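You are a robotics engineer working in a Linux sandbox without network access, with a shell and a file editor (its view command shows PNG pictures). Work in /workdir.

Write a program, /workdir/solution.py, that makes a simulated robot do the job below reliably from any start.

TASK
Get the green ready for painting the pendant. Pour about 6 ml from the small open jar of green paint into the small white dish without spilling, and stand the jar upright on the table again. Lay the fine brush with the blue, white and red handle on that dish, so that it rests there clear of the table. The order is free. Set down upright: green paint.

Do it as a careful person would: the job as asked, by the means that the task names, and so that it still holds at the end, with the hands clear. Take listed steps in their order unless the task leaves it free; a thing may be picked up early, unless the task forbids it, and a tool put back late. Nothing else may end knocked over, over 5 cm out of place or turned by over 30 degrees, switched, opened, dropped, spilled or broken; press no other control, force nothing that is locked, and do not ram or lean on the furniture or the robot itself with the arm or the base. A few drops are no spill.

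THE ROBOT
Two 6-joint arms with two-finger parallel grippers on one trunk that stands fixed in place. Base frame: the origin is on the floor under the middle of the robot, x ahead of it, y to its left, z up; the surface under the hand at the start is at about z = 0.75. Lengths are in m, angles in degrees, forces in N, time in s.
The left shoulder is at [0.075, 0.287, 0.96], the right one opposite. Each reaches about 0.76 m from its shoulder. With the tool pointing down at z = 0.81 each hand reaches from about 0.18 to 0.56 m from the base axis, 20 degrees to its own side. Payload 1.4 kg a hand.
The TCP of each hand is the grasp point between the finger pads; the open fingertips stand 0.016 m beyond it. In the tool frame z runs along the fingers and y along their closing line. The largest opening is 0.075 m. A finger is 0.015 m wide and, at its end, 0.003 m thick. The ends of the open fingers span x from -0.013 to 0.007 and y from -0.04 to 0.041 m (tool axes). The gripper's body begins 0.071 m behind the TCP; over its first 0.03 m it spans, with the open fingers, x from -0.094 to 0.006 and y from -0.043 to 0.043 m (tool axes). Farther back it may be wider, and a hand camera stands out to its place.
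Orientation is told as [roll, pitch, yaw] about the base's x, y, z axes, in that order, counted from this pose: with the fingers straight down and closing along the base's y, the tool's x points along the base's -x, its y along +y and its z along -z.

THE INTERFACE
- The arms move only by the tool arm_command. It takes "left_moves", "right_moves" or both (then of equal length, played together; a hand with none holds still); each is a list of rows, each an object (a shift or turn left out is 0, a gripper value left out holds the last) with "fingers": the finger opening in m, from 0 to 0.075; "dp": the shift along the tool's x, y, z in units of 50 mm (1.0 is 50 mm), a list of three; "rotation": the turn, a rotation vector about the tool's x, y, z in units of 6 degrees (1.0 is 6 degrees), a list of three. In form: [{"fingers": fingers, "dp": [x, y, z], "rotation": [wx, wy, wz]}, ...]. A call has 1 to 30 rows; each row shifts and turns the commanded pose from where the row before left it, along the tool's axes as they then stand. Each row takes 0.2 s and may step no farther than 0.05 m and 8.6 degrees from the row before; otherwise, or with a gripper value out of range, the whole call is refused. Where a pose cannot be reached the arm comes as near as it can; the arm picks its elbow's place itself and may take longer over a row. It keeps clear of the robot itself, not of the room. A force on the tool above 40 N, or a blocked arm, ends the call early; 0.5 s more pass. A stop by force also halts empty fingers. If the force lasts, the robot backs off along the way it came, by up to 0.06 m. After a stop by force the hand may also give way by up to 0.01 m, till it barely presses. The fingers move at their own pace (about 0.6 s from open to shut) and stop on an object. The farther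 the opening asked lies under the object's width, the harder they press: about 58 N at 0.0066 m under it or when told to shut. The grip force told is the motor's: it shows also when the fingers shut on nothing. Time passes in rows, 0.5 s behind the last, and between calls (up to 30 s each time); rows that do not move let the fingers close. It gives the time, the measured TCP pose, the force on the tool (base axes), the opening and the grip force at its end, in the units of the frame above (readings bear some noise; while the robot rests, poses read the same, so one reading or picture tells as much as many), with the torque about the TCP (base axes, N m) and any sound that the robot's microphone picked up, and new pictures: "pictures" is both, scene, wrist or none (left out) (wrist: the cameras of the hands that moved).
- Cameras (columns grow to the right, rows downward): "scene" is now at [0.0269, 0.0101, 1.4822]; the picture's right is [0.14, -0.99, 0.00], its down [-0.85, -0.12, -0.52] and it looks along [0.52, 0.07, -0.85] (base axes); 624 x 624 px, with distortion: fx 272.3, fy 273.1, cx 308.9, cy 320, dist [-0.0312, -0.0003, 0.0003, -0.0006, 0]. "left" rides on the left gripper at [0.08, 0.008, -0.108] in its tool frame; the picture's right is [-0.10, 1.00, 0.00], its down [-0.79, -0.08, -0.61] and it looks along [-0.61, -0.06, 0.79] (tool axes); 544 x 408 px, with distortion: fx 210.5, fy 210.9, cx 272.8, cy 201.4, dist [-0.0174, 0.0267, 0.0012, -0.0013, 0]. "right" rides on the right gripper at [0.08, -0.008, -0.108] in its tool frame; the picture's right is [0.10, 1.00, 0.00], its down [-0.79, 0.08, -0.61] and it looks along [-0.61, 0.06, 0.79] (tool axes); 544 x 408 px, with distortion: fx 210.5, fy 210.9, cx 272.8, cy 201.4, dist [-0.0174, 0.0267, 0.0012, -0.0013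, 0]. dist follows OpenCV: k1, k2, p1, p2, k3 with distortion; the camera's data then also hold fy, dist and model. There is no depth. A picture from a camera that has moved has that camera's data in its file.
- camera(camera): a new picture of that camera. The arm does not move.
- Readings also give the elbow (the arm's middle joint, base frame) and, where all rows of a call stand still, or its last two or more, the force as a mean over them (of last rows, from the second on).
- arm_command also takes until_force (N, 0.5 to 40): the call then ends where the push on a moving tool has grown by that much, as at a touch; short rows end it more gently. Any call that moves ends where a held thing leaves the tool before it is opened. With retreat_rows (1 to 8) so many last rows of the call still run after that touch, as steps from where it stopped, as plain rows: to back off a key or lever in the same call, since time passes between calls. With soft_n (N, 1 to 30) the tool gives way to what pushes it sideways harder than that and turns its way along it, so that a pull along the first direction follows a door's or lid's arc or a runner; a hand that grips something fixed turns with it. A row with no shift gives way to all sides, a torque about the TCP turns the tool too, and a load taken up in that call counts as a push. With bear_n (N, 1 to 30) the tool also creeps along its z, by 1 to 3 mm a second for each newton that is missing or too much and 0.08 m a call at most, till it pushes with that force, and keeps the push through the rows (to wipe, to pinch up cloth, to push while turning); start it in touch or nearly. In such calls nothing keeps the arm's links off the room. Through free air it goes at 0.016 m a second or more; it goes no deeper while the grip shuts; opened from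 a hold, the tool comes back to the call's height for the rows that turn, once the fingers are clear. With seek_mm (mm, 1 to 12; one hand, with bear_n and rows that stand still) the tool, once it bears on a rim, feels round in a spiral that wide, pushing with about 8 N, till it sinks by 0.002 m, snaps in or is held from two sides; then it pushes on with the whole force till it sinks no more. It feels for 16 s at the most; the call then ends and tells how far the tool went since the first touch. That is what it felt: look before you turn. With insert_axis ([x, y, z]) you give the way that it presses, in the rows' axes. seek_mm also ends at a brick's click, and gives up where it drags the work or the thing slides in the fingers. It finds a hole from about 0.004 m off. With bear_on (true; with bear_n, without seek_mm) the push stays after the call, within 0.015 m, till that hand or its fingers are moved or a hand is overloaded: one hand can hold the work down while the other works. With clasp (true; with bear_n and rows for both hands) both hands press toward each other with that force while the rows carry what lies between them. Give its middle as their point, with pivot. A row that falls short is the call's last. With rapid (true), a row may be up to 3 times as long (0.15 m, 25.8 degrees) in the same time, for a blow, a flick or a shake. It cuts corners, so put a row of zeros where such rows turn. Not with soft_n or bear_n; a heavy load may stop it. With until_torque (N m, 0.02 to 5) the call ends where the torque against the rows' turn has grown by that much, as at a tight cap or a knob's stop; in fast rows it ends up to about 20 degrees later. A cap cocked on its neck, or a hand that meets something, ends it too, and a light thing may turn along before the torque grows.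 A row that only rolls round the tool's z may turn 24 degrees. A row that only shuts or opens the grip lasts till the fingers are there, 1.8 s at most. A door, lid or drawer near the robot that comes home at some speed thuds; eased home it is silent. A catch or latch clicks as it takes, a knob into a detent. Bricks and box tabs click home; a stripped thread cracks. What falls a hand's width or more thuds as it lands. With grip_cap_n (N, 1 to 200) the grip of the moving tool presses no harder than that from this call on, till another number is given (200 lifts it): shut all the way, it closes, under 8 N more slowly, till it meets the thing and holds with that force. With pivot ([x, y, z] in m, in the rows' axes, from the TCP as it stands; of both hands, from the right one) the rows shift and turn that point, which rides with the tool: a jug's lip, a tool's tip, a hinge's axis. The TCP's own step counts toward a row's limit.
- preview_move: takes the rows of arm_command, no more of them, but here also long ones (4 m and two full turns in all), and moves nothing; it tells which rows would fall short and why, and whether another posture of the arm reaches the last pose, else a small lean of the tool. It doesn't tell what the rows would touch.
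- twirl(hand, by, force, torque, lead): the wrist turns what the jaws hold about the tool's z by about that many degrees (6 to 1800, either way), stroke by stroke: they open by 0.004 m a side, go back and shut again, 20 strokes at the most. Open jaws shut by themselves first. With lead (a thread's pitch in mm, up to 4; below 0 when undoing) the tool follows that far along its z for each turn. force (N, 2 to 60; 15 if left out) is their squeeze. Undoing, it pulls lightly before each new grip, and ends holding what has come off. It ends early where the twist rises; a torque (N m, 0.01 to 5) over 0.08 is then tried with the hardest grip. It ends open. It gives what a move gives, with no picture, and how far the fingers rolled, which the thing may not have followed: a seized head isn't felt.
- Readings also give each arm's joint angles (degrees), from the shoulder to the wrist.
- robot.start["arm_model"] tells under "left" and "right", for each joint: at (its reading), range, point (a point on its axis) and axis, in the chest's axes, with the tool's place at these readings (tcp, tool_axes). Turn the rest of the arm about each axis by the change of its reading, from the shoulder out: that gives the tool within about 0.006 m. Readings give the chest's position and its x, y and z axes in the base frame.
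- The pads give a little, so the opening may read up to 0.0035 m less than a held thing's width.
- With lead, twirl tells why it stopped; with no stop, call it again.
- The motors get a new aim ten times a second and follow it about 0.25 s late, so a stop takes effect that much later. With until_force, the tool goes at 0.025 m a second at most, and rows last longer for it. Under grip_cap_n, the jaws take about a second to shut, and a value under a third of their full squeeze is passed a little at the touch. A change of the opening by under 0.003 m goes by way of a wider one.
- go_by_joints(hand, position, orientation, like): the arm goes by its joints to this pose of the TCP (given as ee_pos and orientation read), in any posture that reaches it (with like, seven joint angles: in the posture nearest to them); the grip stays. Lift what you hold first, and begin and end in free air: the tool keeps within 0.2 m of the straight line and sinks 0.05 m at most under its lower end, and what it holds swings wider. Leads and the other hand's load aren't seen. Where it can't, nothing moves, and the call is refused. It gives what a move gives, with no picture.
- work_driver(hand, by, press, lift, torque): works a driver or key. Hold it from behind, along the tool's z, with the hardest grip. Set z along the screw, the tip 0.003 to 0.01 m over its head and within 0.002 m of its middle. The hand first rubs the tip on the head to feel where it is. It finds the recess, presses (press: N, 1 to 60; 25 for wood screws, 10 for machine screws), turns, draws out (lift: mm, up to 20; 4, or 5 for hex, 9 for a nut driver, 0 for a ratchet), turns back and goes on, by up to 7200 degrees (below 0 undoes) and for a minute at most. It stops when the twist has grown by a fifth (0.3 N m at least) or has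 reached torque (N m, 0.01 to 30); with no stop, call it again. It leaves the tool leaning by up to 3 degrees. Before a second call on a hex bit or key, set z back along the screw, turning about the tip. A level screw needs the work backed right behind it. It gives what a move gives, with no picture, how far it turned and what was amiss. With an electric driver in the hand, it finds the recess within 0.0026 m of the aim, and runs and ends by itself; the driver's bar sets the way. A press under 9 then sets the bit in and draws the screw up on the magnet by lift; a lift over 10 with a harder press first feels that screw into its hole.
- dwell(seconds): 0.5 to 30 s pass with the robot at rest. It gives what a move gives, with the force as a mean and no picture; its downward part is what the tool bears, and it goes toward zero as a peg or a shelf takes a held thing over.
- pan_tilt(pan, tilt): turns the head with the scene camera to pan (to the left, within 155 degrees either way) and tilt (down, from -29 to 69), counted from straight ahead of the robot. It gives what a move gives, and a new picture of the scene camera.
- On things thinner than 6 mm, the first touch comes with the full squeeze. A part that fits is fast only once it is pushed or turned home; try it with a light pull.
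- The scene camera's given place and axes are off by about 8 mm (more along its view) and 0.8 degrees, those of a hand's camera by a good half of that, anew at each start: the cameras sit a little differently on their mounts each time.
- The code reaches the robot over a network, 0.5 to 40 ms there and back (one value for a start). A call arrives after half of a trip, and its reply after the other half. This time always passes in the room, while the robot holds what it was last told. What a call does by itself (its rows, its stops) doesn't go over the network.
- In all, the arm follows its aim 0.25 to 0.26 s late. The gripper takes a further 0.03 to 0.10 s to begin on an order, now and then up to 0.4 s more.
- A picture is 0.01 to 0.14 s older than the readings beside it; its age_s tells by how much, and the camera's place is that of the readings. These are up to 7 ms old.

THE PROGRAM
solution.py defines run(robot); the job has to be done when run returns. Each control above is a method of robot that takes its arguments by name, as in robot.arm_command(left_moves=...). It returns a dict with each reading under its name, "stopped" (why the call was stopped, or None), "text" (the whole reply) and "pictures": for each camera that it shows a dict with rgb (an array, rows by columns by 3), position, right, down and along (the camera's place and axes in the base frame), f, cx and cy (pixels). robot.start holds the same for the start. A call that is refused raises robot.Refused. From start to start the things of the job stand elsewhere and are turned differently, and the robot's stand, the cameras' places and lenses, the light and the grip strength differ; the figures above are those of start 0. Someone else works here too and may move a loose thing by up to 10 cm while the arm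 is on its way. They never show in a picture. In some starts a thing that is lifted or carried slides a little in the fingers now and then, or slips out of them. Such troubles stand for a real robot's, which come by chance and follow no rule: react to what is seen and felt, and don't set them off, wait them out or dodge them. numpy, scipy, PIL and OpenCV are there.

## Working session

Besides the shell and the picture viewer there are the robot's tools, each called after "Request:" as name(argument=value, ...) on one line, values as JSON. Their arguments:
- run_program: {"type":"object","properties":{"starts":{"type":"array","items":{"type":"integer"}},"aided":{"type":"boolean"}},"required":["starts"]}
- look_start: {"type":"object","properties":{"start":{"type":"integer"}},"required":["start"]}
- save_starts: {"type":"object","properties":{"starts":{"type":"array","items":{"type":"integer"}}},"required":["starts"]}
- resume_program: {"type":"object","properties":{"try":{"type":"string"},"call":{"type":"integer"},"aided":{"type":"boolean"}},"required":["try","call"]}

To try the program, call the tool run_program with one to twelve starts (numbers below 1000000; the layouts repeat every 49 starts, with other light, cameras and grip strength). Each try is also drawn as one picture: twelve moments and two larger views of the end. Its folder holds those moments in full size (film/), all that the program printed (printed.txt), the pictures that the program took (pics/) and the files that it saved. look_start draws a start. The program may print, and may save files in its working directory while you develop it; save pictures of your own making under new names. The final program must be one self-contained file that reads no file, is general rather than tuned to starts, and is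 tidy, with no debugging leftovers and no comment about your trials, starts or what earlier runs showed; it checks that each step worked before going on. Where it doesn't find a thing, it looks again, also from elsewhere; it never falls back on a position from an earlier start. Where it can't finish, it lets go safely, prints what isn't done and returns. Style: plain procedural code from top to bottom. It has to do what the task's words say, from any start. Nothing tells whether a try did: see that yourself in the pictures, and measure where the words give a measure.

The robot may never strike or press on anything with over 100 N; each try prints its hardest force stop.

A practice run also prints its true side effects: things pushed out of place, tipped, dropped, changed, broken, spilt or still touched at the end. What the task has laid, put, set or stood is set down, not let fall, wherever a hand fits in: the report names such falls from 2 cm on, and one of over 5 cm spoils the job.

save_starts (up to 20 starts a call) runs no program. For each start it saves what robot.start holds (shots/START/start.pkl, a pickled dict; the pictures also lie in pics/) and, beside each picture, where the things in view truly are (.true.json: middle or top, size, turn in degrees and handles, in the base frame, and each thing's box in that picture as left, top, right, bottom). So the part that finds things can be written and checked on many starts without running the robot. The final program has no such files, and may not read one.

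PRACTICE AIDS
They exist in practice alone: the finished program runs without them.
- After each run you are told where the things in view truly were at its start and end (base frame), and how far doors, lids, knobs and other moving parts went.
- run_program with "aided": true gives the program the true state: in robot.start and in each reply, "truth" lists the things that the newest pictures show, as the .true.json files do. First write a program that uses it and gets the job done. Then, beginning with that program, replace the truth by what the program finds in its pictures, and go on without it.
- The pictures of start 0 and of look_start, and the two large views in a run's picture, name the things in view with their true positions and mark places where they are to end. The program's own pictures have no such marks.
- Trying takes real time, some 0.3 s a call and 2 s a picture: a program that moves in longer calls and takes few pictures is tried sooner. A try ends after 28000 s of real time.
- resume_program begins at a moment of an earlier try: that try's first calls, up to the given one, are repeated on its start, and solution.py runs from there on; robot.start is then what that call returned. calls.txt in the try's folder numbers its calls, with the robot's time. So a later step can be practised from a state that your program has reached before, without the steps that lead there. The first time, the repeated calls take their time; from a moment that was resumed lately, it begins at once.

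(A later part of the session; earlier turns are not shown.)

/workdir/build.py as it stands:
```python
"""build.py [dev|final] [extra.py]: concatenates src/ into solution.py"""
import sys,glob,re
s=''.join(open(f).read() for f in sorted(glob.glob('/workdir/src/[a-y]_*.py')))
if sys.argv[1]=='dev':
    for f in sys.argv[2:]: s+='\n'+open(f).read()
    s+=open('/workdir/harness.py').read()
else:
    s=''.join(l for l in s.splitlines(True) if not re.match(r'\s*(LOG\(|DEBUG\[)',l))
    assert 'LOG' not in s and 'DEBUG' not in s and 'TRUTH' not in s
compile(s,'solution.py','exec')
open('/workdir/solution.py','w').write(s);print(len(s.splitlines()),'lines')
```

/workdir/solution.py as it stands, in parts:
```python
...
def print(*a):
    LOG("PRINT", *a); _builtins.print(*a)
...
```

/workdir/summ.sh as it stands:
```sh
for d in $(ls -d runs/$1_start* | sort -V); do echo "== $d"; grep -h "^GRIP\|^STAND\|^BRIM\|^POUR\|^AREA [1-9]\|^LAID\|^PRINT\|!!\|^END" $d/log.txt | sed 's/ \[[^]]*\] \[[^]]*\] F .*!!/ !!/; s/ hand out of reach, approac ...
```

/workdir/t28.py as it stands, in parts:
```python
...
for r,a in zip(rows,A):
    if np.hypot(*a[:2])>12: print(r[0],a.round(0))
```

Request:
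run_program(starts=[238,140,56,66,77,86,88,71], aided=true)

```text
start 238: the program ran to its end; ended at 198 s after 203 calls; force stops 0; side effects: none; picture: runs/050_start238/film.png
truly, at the start (base frame, m): green paint jar middle [0.313, -0.371, 0.768], turned 81.0 degrees; mixing dish middle [0.225, -0.134, 0.763], turned -159.0 degrees; work table top [0.541, -0.47, 0.75], turned -135.0 degrees; fine paint brush middle [0.204, -0.344, 0.753], turned 46.0 degrees; green paint jar lid middle [0.357, -0.424, 0.755], turned -135.0 degrees; half-painted pendant middle [0.388, -0.319, 0.751], turned -135.0 degrees; blue paint jar lid middle [0.247, -0.566, 0.785], turned -125.0 degrees; red and white earring middle [0.37, -0.545, 0.751], turned 77.0 degrees; blue paint jar middle [0.247, -0.566, 0.768], turned -125.0 degrees; red and green earring middle [0.362, -0.611, 0.751], turned -115.0 degrees; daisy pendant middle [0.481, -0.559, 0.751], turned -160.0 degrees; white paint jar lid middle [0.585, -0.436, 0.785], turned -143.0 degrees; white paint jar middle [0.585, -0.436, 0.768], turned -143.0 degrees; wooden liner brush middle [0.12, -0.537, 0.753], turned 58.0 degrees; wooden bangle middle [0.397, -0.663, 0.758], turned -135.0 degrees; yellow paint jar lid middle [0.624, -0.373, 0.785], turned -113.0 degrees
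truly, at the end (base frame, m): green paint jar middle [0.32, -0.372, 0.768], turned 76.0 degrees; mixing dish middle [0.225, -0.135, 0.763], turned -162.0 degrees; work table top [0.541, -0.47, 0.75], turned -135.0 degrees; fine paint brush middle [0.226, -0.137, 0.778], turned 79.0 degrees; green paint jar lid middle [0.357, -0.424, 0.755], turned -135.0 degrees; blue paint jar lid middle [0.247, -0.566, 0.785], turned -125.0 degrees; red and white earring middle [0.37, -0.545, 0.751], turned 77.0 degrees; half-painted pendant middle [0.388, -0.319, 0.751], turned -135.0 degrees; blue paint jar middle [0.247, -0.566, 0.768], turned -125.0 degrees; red and green earring middle [0.362, -0.611, 0.751], turned -115.0 degrees; daisy pendant middle [0.481, -0.559, 0.751], turned -160.0 degrees; white paint jar lid middle [0.585, -0.436, 0.785], turned -143.0 degrees; white paint jar middle [0.585, -0.436, 0.768], turned -143.0 degrees; wooden bangle middle [0.397, -0.663, 0.758], turned -135.0 degrees; water glass middle [0.237, -0.682, 0.787], turned -135.0 degrees; cotton bud middle [0.159, -0.598, 0.752], turned 25.0 degrees

start 140: the program ran to its end; ended at 200 s after 196 calls; force stops 0; side effects: none; picture: runs/050_start140/film.png
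truly, at the start (base frame, m): green paint jar middle [0.313, -0.371, 0.768], turned 81.0 degrees; mixing dish middle [0.225, -0.134, 0.763], turned -159.0 degrees; work table top [0.541, -0.47, 0.75], turned -135.0 degrees; fine paint brush middle [0.204, -0.344, 0.753], turned 46.0 degrees; green paint jar lid middle [0.357, -0.424, 0.755], turned -135.0 degrees; half-painted pendant middle [0.388, -0.319, 0.751], turned -135.0 degrees; blue paint jar lid middle [0.247, -0.566, 0.785], turned -125.0 degrees; blue paint jar middle [0.247, -0.566, 0.768], turned -125.0 degrees; red and white earring middle [0.37, -0.545, 0.751], turned 77.0 degrees; wooden liner brush middle [0.12, -0.537, 0.753], turned 58.0 degrees; red and green earring middle [0.362, -0.611, 0.751], turned -115.0 degrees; white paint jar lid middle [0.585, -0.436, 0.785], turned -143.0 degrees; flat paint brush middle [0.594, -0.049, 0.754], turned -143.0 degrees; cotton bud middle [0.159, -0.598, 0.752], turned 25.0 degrees; daisy pendant middle [0.481, -0.559, 0.751], turned -160.0 degrees; white paint jar middle [0.585, -0.436, 0.768], turned -143.0 degrees
truly, at the end (base frame, m): green paint jar middle [0.318, -0.375, 0.768], turned 75.0 degrees; mixing dish middle [0.225, -0.135, 0.763], turned -160.0 degrees; work table top [0.541, -0.47, 0.75], turned -135.0 degrees; fine paint brush middle [0.22, -0.148, 0.778], turned 53.0 degrees; green paint jar lid middle [0.357, -0.424, 0.755], turned -135.0 degrees; blue paint jar lid middle [0.247, -0.566, 0.785], turned -125.0 degrees; half-painted pendant middle [0.388, -0.319, 0.751], turned -135.0 degrees; red and white earring middle [0.37, -0.545, 0.751], turned 77.0 degrees; blue paint jar middle [0.247, -0.566, 0.768], turned -125.0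 degrees; red and green earring middle [0.362, -0.611, 0.751], turned -115.0 degrees; daisy pendant middle [0.481, -0.559, 0.751], turned -160.0 degrees; white paint jar lid middle [0.585, -0.436, 0.785], turned -143.0 degrees; white paint jar middle [0.585, -0.436, 0.768], turned -143.0 degrees; wooden bangle middle [0.397, -0.663, 0.758], turned -135.0 degrees; yellow paint jar lid middle [0.624, -0.373, 0.785], turned -113.0 degrees; water glass middle [0.237, -0.682, 0.787], turned -135.0 degrees

start 56: the program ran to its end; ended at 214 s after 242 calls; force stops 0; side effects: none; picture: runs/050_start56/film.png
truly, at the start (base frame, m): green paint jar middle [0.518, -0.204, 0.768], turned 60.0 degrees; mixing dish middle [0.542, 0.057, 0.763], turned 160.0 degrees; work table top [0.765, -0.05, 0.75], turned -90.0 degrees; fine paint brush middle [0.336, -0.146, 0.753], turned 173.0 degrees; sponge middle [0.53, -0.55, 0.766]; wooden liner brush middle [0.515, -0.395, 0.753], turned 103.0 degrees; half-painted pendant middle [0.55, -0.052, 0.751], turned -90.0 degrees; flat paint brush middle [0.505, 0.285, 0.754], turned -98.0 degrees; cotton bud middle [0.585, -0.41, 0.752], turned 70.0 degrees; resin brush middle [0.538, 0.285, 0.753], turned -94.0 degrees; cotton bud middle [0.608, -0.435, 0.752], turned 81.0 degrees; necklace middle [0.622, -0.512, 0.752], turned -90.0 degrees
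truly, at the end (base frame, m): green paint jar middle [0.522, -0.209, 0.768], turned 59.0 degrees; mixing dish middle [0.541, 0.056, 0.763], turned 154.0 degrees; work table top [0.765, -0.05, 0.75], turned -90.0 degrees; fine paint brush middle [0.539, 0.06, 0.778], turned 141.0 degrees; wooden liner brush middle [0.515, -0.395, 0.753], turned 103.0 degrees; pencil middle [0.48, 0.57, 0.754], turned -86.0 degrees; yellow pendant middle [0.58, 0.51, 0.805], turned -90.0 degrees; banding wheel middle [0.58, 0.51, 0.798], turned to -0.0 degrees (shut 0.0, open 360.0); sponge middle [0.53, -0.55, 0.766]; flat paint brush middle [0.505, 0.285, 0.754], turned -98.0 degrees; banding wheel base middle [0.58, 0.51, 0.768], turned -90.0 degrees; cotton bud middle [0.585, -0.41, 0.752], turned 70.0 degrees; resin brush middle [0.538, 0.285, 0.753], turned -94.0 degrees; cotton bud middle [0.608, -0.435, 0.752], turned 81.0 degrees; blue paint jar lid middle [0.625, -0.325, 0.785], turned -80.0 degrees; necklace middle [0.622, -0.512, 0.752], turned -90.0 degrees
truly, parts that move: banding wheel turns from 0 (shut) to 360 (open) degrees: -0 at the start, -0 to -0 on the way, -0 at the end
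Setback: the brush is not where it was expected

start 66: the program ran to its end; ended at 178 s after 198 calls; force stops 0; side effects: none; picture: runs/050_start66/film.png
truly, at the start (base frame, m): green paint jar middle [0.632, 0.036, 0.768], turned -93.0 degrees; mixing dish middle [0.255, 0.1, 0.763], turned 154.0 degrees; work table top [0.715, 0.1, 0.75], turned -90.0 degrees; fine paint brush middle [0.285, -0.09, 0.753], turned 134.0 degrees; half-painted pendant middle [0.5, 0.099, 0.751], turned -90.0 degrees; wooden liner brush middle [0.465, -0.245, 0.753], turned 103.0 degrees; blue paint jar lid middle [0.575, -0.175, 0.785], turned -80.0 degrees; flat paint brush middle [0.455, 0.435, 0.754], turned -98.0 degrees; blue paint jar middle [0.575, -0.175, 0.768], turned -80.0 degrees; green paint jar lid middle [0.552, 0.003, 0.755], turned -90.0 degrees; resin brush middle [0.488, 0.435, 0.753], turned -94.0 degrees; cotton bud middle [0.535, -0.26, 0.752], turned 70.0 degrees; cotton bud middle [0.558, -0.285, 0.752], turned 81.0 degrees; sponge middle [0.48, -0.4, 0.766]; red and white earring middle [0.647, -0.074, 0.751], turned 122.0 degrees; yellow paint jar lid middle [0.705, 0.228, 0.785], turned -68.0 degrees
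truly, at the end (base frame, m): green paint jar middle [0.638, 0.03, 0.768], turned -99.0 degrees; mixing dish middle [0.255, 0.1, 0.763], turned 154.0 degrees; work table top [0.715, 0.1, 0.75], turned -90.0 degrees; fine paint brush middle [0.25, 0.103, 0.778], turned 157.0 degrees; flat paint brush middle [0.455, 0.435, 0.754], turned -98.0 degrees; resin brush middle [0.488, 0.435, 0.753], turned -94.0 degrees; sponge middle [0.48, -0.4, 0.766]; wooden liner brush middle [0.465, -0.245, 0.753], turned 103.0 degrees; banding wheel middle [0.53, 0.66, 0.798], turned to -0.0 degrees (shut 0.0, open 360.0); necklace middle [0.572, -0.362, 0.752], turned -90.0 degrees; cotton bud middle [0.535, -0.26, 0.752], turned 70.0 degrees; cotton bud middle [0.558, -0.285, 0.752], turned 81.0 degrees; banding wheel base middle [0.53, 0.66, 0.768], turned -90.0 degrees; pencil middle [0.43, 0.72, 0.754], turned -86.0 degrees; square pendant blank middle [0.65, 0.51, 0.752], turned -84.0 degrees; hair dryer switch middle [0.69, -0.474, 0.792], slid to -0.0 (shut 0.0, open 0.024)
truly, parts that move: banding wheel turns from 0 (shut) to 360 (open) degrees: -0 at the start, -0 to -0 on the way, -0 at the end; hair dryer switch slides from 0 (shut) to 24 (open) mm: -0 at the start, -0 to -0 on the way, -0 at the end

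start 77: the program ran to its end; ended at 183 s after 200 calls; force stops 0; side effects: none; picture: runs/050_start77/film.png
truly, at the start (base frame, m): green paint jar middle [0.627, -0.052, 0.768], turned 79.0 degrees; mixing dish middle [0.247, 0.086, 0.763], turned -127.0 degrees; work table top [0.715, 0.0, 0.75], turned -90.0 degrees; fine paint brush middle [0.295, -0.157, 0.753], turned 107.0 degrees; half-painted pendant middle [0.5, -0.001, 0.751], turned -90.0 degrees; green paint jar lid middle [0.552, -0.097, 0.755], turned -90.0 degrees; wooden liner brush middle [0.465, -0.345, 0.753], turned 103.0 degrees; blue paint jar lid middle [0.575, -0.275, 0.785], turned -80.0 degrees; flat paint brush middle [0.455, 0.335, 0.754], turned -98.0 degrees; blue paint jar middle [0.575, -0.275, 0.768], turned -80.0 degrees; resin brush middle [0.488, 0.335, 0.753], turned -94.0 degrees; cotton bud middle [0.535, -0.36, 0.752], turned 70.0 degrees; red and white earring middle [0.647, -0.174, 0.751], turned 122.0 degrees; cotton bud middle [0.558, -0.385, 0.752], turned 81.0 degrees
truly, at the end (base frame, m): green paint jar middle [0.628, -0.065, 0.768], turned 79.0 degrees; mixing dish middle [0.247, 0.086, 0.763], turned -127.0 degrees; work table top [0.715, 0.0, 0.75], turned -90.0 degrees; fine paint brush middle [0.249, 0.088, 0.778], turned 93.0 degrees; sponge middle [0.48, -0.5, 0.766]; wooden liner brush middle [0.465, -0.345, 0.753], turned 103.0 degrees; yellow pendant middle [0.53, 0.56, 0.805], turned -90.0 degrees; flat paint brush middle [0.455, 0.335, 0.754], turned -98.0 degrees; banding wheel middle [0.53, 0.56, 0.798], turned to -0.0 degrees (shut 0.0, open 360.0); cotton bud middle [0.535, -0.36, 0.752], turned 70.0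 degrees; resin brush middle [0.488, 0.335, 0.753], turned -94.0 degrees; pencil middle [0.43, 0.62, 0.754], turned -86.0 degrees; cotton bud middle [0.558, -0.385, 0.752], turned 81.0 degrees; necklace middle [0.572, -0.462, 0.752], turned -90.0 degrees; banding wheel base middle [0.53, 0.56, 0.768], turned -90.0 degrees; blue paint jar lid middle [0.575, -0.275, 0.785], turned -80.0 degrees
truly, parts that move: banding wheel turns from 0 (shut) to 360 (open) degrees: -0 at the start, -0 to -0 on the way, -0 at the end

start 86: the program ran to its end; ended at 166 s after 184 calls; force stops 0; side effects: none; picture: runs/050_start86/film.png
truly, at the start (base frame, m): green paint jar middle [0.553, 0.028, 0.768], turned 98.0 degrees; mixing dish middle [0.257, 0.117, 0.763], turned 175.0 degrees; work table top [0.715, 0.0, 0.75], turned -90.0 degrees; fine paint brush middle [0.24, -0.191, 0.753], turned 46.0 degrees; half-painted pendant middle [0.5, -0.001, 0.751], turned -90.0 degrees; green paint jar lid middle [0.552, -0.097, 0.755], turned -90.0 degrees; flat paint brush middle [0.455, 0.335, 0.754], turned -98.0 degrees; wooden liner brush middle [0.465, -0.345, 0.753], turned 103.0 degrees; resin brush middle [0.488, 0.335, 0.753], turned -94.0 degrees; blue paint jar lid middle [0.575, -0.275, 0.785], turned -80.0 degrees; blue paint jar middle [0.575, -0.275, 0.768], turned -80.0 degrees
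truly, at the end (base frame, m): green paint jar middle [0.559, 0.02, 0.768], turned 97.0 degrees; mixing dish middle [0.257, 0.117, 0.763], turned 175.0 degrees; work table top [0.715, 0.0, 0.75], turned -90.0 degrees; fine paint brush middle [0.257, 0.115, 0.778], turned -21.0 degrees; sponge middle [0.48, -0.5, 0.766]; flat paint brush middle [0.455, 0.335, 0.754], turned -98.0 degrees; yellow pendant middle [0.53, 0.56, 0.805], turned -90.0 degrees; wooden liner brush middle [0.465, -0.345, 0.753], turned 103.0 degrees; banding wheel middle [0.53, 0.56, 0.798], turned to -0.0 degrees (shut 0.0, open 360.0); resin brush middle [0.488, 0.335, 0.753], turned -94.0 degrees; pencil middle [0.43, 0.62, 0.754], turned -86.0 degrees; banding wheel base middle [0.53, 0.56, 0.768], turned -90.0 degrees; cotton bud middle [0.535, -0.36, 0.752], turned 70.0 degrees; cotton bud middle [0.558, -0.385, 0.752], turned 81.0 degrees; necklace middle [0.572, -0.462, 0.752], turned -90.0 degrees; blue paint jar lid middle [0.575, -0.275, 0.785], turned -80.0 degrees
truly, parts that move: banding wheel turns from 0 (shut) to 360 (open) degrees: -0 at the start, -0 to -0 on the way, -0 at the end

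start 88: the program ran to its end; ended at 222 s after 317 calls; force stops 0; side effects: none; picture: runs/050_start88/film.png
truly, at the start (base frame, m): green paint jar middle [0.661, -0.118, 0.768], turned -111.0 degrees; mixing dish middle [0.577, 0.096, 0.763], turned 129.0 degrees; work table top [0.765, 0.0, 0.75], turned -90.0 degrees; fine paint brush middle [0.44, -0.043, 0.753], turned -73.0 degrees; half-painted pendant middle [0.55, -0.002, 0.751], turned -90.0 degrees; flat paint brush middle [0.505, 0.335, 0.754], turned -98.0 degrees; green paint jar lid middle [0.602, -0.097, 0.755], turned -90.0 degrees; resin brush middle [0.538, 0.335, 0.753], turned -94.0 degrees; wooden liner brush middle [0.515, -0.345, 0.753], turned 103.0 degrees; blue paint jar lid middle [0.625, -0.275, 0.785], turned -80.0 degrees; blue paint jar middle [0.625, -0.275, 0.768], turned -80.0 degrees; cotton bud middle [0.585, -0.36, 0.752], turned 70.0 degrees
truly, at the end (base frame, m): green paint jar middle [0.554, -0.114, 0.768], turned -62.0 degrees; mixing dish middle [0.577, 0.096, 0.763], turned 129.0 degrees; work table top [0.765, 0.0, 0.75], turned -90.0 degrees; fine paint brush middle [0.58, 0.091, 0.778], turned -62.0 degrees; flat paint brush middle [0.505, 0.335, 0.754], turned -98.0 degrees; sponge middle [0.53, -0.5, 0.766]; wooden liner brush middle [0.515, -0.345, 0.753], turned 103.0 degrees; resin brush middle [0.538, 0.335, 0.753], turned -94.0 degrees; yellow pendant middle [0.58, 0.56, 0.805], turned -90.0 degrees; banding wheel middle [0.58, 0.56, 0.798], turned to -0.0 degrees (shut 0.0, open 360.0); pencil middle [0.48, 0.62, 0.754], turned -86.0 degrees; banding wheel base middle [0.58, 0.56, 0.768], turned -90.0 degrees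; cotton bud middle [0.585, -0.36, 0.752], turned 70.0 degrees; cotton bud middle [0.608, -0.385, 0.752], turned 81.0 degrees; necklace middle [0.622, -0.462, 0.752], turned -90.0 degrees; blue paint jar lid middle [0.625, -0.275, 0.785], turned -80.0 degrees
truly, parts that move: banding wheel turns from 0 (shut) to 360 (open) degrees: -0 at the start, -0 to -0 on the way, -0 at the end

start 71: the program ran to its end; ended at 170 s after 154 calls; force stops 0; side effects: none; picture: runs/050_start71/film.png
truly, at the start (base frame, m): green paint jar middle [0.417, -0.203, 0.768], turned 49.0 degrees; mixing dish middle [0.315, 0.028, 0.763], turned -95.0 degrees; work table top [0.665, -0.05, 0.75], turned -90.0 degrees; fine paint brush middle [0.292, -0.174, 0.753], turned 39.0 degrees; half-painted pendant middle [0.45, -0.051, 0.751], turned -90.0 degrees; flat paint brush middle [0.405, 0.285, 0.754], turned -98.0 degrees; green paint jar lid middle [0.502, -0.147, 0.755], turned -90.0 degrees; resin brush middle [0.438, 0.285, 0.753], turned -94.0 degrees; blue paint jar lid middle [0.525, -0.325, 0.785], turned -80.0 degrees; wooden liner brush middle [0.415, -0.395, 0.753], turned 103.0 degrees; blue paint jar middle [0.525, -0.325, 0.768], turned -80.0 degrees; cotton bud middle [0.485, -0.41, 0.752], turned 70.0 degrees; red and white earring middle [0.597, -0.224, 0.751], turned 122.0 degrees; yellow paint jar lid middle [0.655, 0.078, 0.785], turned -68.0 degrees; orange paint jar lid middle [0.664, 0.153, 0.785], turned -124.0 degrees; yellow paint jar middle [0.655, 0.078, 0.768], turned -68.0 degrees
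truly, at the end (base frame, m): green paint jar middle [0.424, -0.206, 0.768], turned 49.0 degrees; mixing dish middle [0.315, 0.028, 0.763], turned -95.0 degrees; work table top [0.665, -0.05, 0.75], turned -90.0 degrees; fine paint brush middle [0.317, 0.033, 0.778], turned 54.0 degrees; yellow pendant middle [0.48, 0.51, 0.805], turned -90.0 degrees; banding wheel middle [0.48, 0.51, 0.798], turned to -0.0 degrees (shut 0.0, open 360.0); wooden liner brush middle [0.415, -0.395, 0.753], turned 103.0 degrees; sponge middle [0.43, -0.55, 0.766]; pencil middle [0.38, 0.57, 0.754], turned -86.0 degrees; cotton bud middle [0.485, -0.41, 0.752], turned 70.0 degrees; banding wheel base middle [0.48, 0.51, 0.768], turned -90.0 degrees; cotton bud middle [0.508, -0.435, 0.752], turned 81.0 degrees; flat paint brush middle [0.405, 0.285, 0.754], turned -98.0 degrees; blue paint jar lid middle [0.525, -0.325, 0.785], turned -80.0 degrees; resin brush middle [0.438, 0.285, 0.753], turned -94.0 degrees; necklace middle [0.522, -0.512, 0.752], turned -90.0 degrees
truly, parts that move: banding wheel turns from 0 (shut) to 360 (open) degrees: -0 at the start, -0 to -0 on the way, -0 at the end
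```

```bash
cd /workdir; sed -i 's/if np.hypot(\*a\[:2\])>12/if r[0].startswith("050")/' t28.py; python t28.py | tail -9; sh summ.sh 050 130 | grep -v "^END\|^BRIM\|^LAID"; grep -h "^stand at\|^grip" runs/050_start88/log.txt
```

```text
1.5 1 [-5.2  0.6] [5.5 7.8] [16. 16. 18. 19. 19. 22. 25. 29.]
050_start140 [-11.  12.  -2.  -8.   3.   4.  -1.  -5.]
050_start238 [-13.  15.  -1.  -8.   1.   6.   0.  -3.]
050_start56 [  8.  -3.  -2.   4.  11. -15.   1.   5.]
050_start66 [  2. -14.  -5.   1.   1.  -3.  -4.   0.]
050_start71 [-8.  4. -0. -4.  1. -3. -1. -5.]
050_start77 [ 0. 12. -7. -2. -1. -0. -8. -0.]
050_start86 [ 4. -7. -4.  2. -1. -3. -5. -0.]
050_start88 [ -8.   7.  -2.  -2.   6. -15.  -3.  -3.]
== runs/050_start56
GRIP 0.0288 58.2 [-0.0036 0 0.0016] 50.5
POUR 50.5 110.1 [[0.543 0.062 0.817] -60 116] [[0.542 0.057 0.763] 160 0]
AREA 1423
STAND [0.5271 -0.2036 0.7606] dz -0.0007332
PRINT Setback: the brush is not where it was expected
== runs/050_start66
GRIP 0.0296 53.4 [0.0026 -0 0.0015] 44
POUR 44 109.8 [[0.267 0.086 0.84] -13 108] [[0.255 0.1 0.763] 154 0]
AREA 1354
STAND [0.6296 0.0225 0.784] dz 0.001469
== runs/050_start71
GRIP 0.0286 59.4 [0.0003 -0 0.0013] 43.7
POUR 43.7 110 [[0.304 0.009 0.835] 158 109] [[0.315 0.028 0.763] -95 0]
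AREA 1305
STAND [0.4253 -0.1992 0.7666] dz 0.0007855
== runs/050_start77
GRIP 0.0277 54.6 [0.0012 0 0.0038] 49.3
POUR 49.3 110.1 [[0.231 0.08 0.829] 142 112] [[0.247 0.086 0.763] -127 0]
AREA 1382
STAND [0.6376 -0.0625 0.758] dz 0.0001247
== runs/050_start86
GRIP 0.028 53.3 [0.0038 -0 0.0024] 43.8
POUR 43.8 110.1 [[0.264 0.108 0.845] 169 111] [[0.257 0.117 0.763] 175 0]
AREA 1421
STAND [0.5531 0.0132 0.7773] dz -0.0001021
== runs/050_start88
GRIP 0.0286 54.2 [0.0017 0 0.0023] 43.6
STAND [0.5369 -0.0845 0.7694] dz -0.0009858
GRIP 0.0285 53.7 [0.001 -0 0.0028] 43.4
POUR 43.4 110.7 [[0.598 0.105 0.841] 97 107] [[0.577 0.096 0.763] 129 0]
AREA 1403
STAND [0.5412 -0.1232 0.7807] dz 0.002225
== runs/050_start140
GRIP 0.0294 52.1 [0.0005 0 0.0013] 43.5
POUR 43.5 110 [[0.236 -0.108 0.834] -9 106] [[0.225 -0.134 0.763] -159 0]
AREA 1284
STAND [0.3171 -0.3701 0.78] dz 0.001666
== runs/050_start238
GRIP 0.0283 52.2 [0.005 0 -0.0005] 42.7
POUR 42.7 110 [[0.238 -0.107 0.844] -39 109] [[0.225 -0.134 0.763] -159 0]
AREA 1397
STAND [0.3226 -0.3701 0.7706] dz 0.0005109
grip left 0 61 3.14
grip right -30 43 0.3
grip right -30 43 0
stand at [0.532 -0.084 0.7704] 0 0.2589 0.05223
grip left -15 43 0.15
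grip left -15 43 0
stand at [0.538 -0.123 0.7785] 0 0.4079 0.04763
```

```bash
cd /workdir; python build.py final; awk 'length>120{print FILENAME": "FNR}' solution.py; python - <<'E'
import ast,re
s=open('/workdir/solution.py').read();t=ast.parse(s)
names=[]
for n in t.body:
    if isinstance(n,(ast.FunctionDef,ast.ClassDef)): names.append(n.name)
    elif isinstance(n,ast.Assign):
        for x in ast.walk(n.targets[0]):
            if isinstance(x,ast.Name): names.append(x.id)
    elif isinstance(n,(ast.Import,ast.ImportFrom)): names+= [a.asname or a.name for a in n.names]
print('unused',[n for n in names if len(re.findall(r'\b'+n+r'\b',s))<2])
for f in ast.walk(t):
    if isinstance(f,ast.FunctionDef):
        st={x.id for x in ast.walk(f) if isinstance(x,ast.Name) and isinstance(x.ctx,ast.Store)}|{a.arg for a in f.args.args}
        ld={x.id for x in ast.walk(f) if isinstance(x,ast.Name) and isinstance(x.ctx,ast.Load)}
        if st-ld-{'_'}: print(f.name,st-ld)
print(re.findall(r'open\(|pickle|truth|sleep',s))
E
cp solution.py old/final3.py
```

```text
1179 lines
unused []
[]
```

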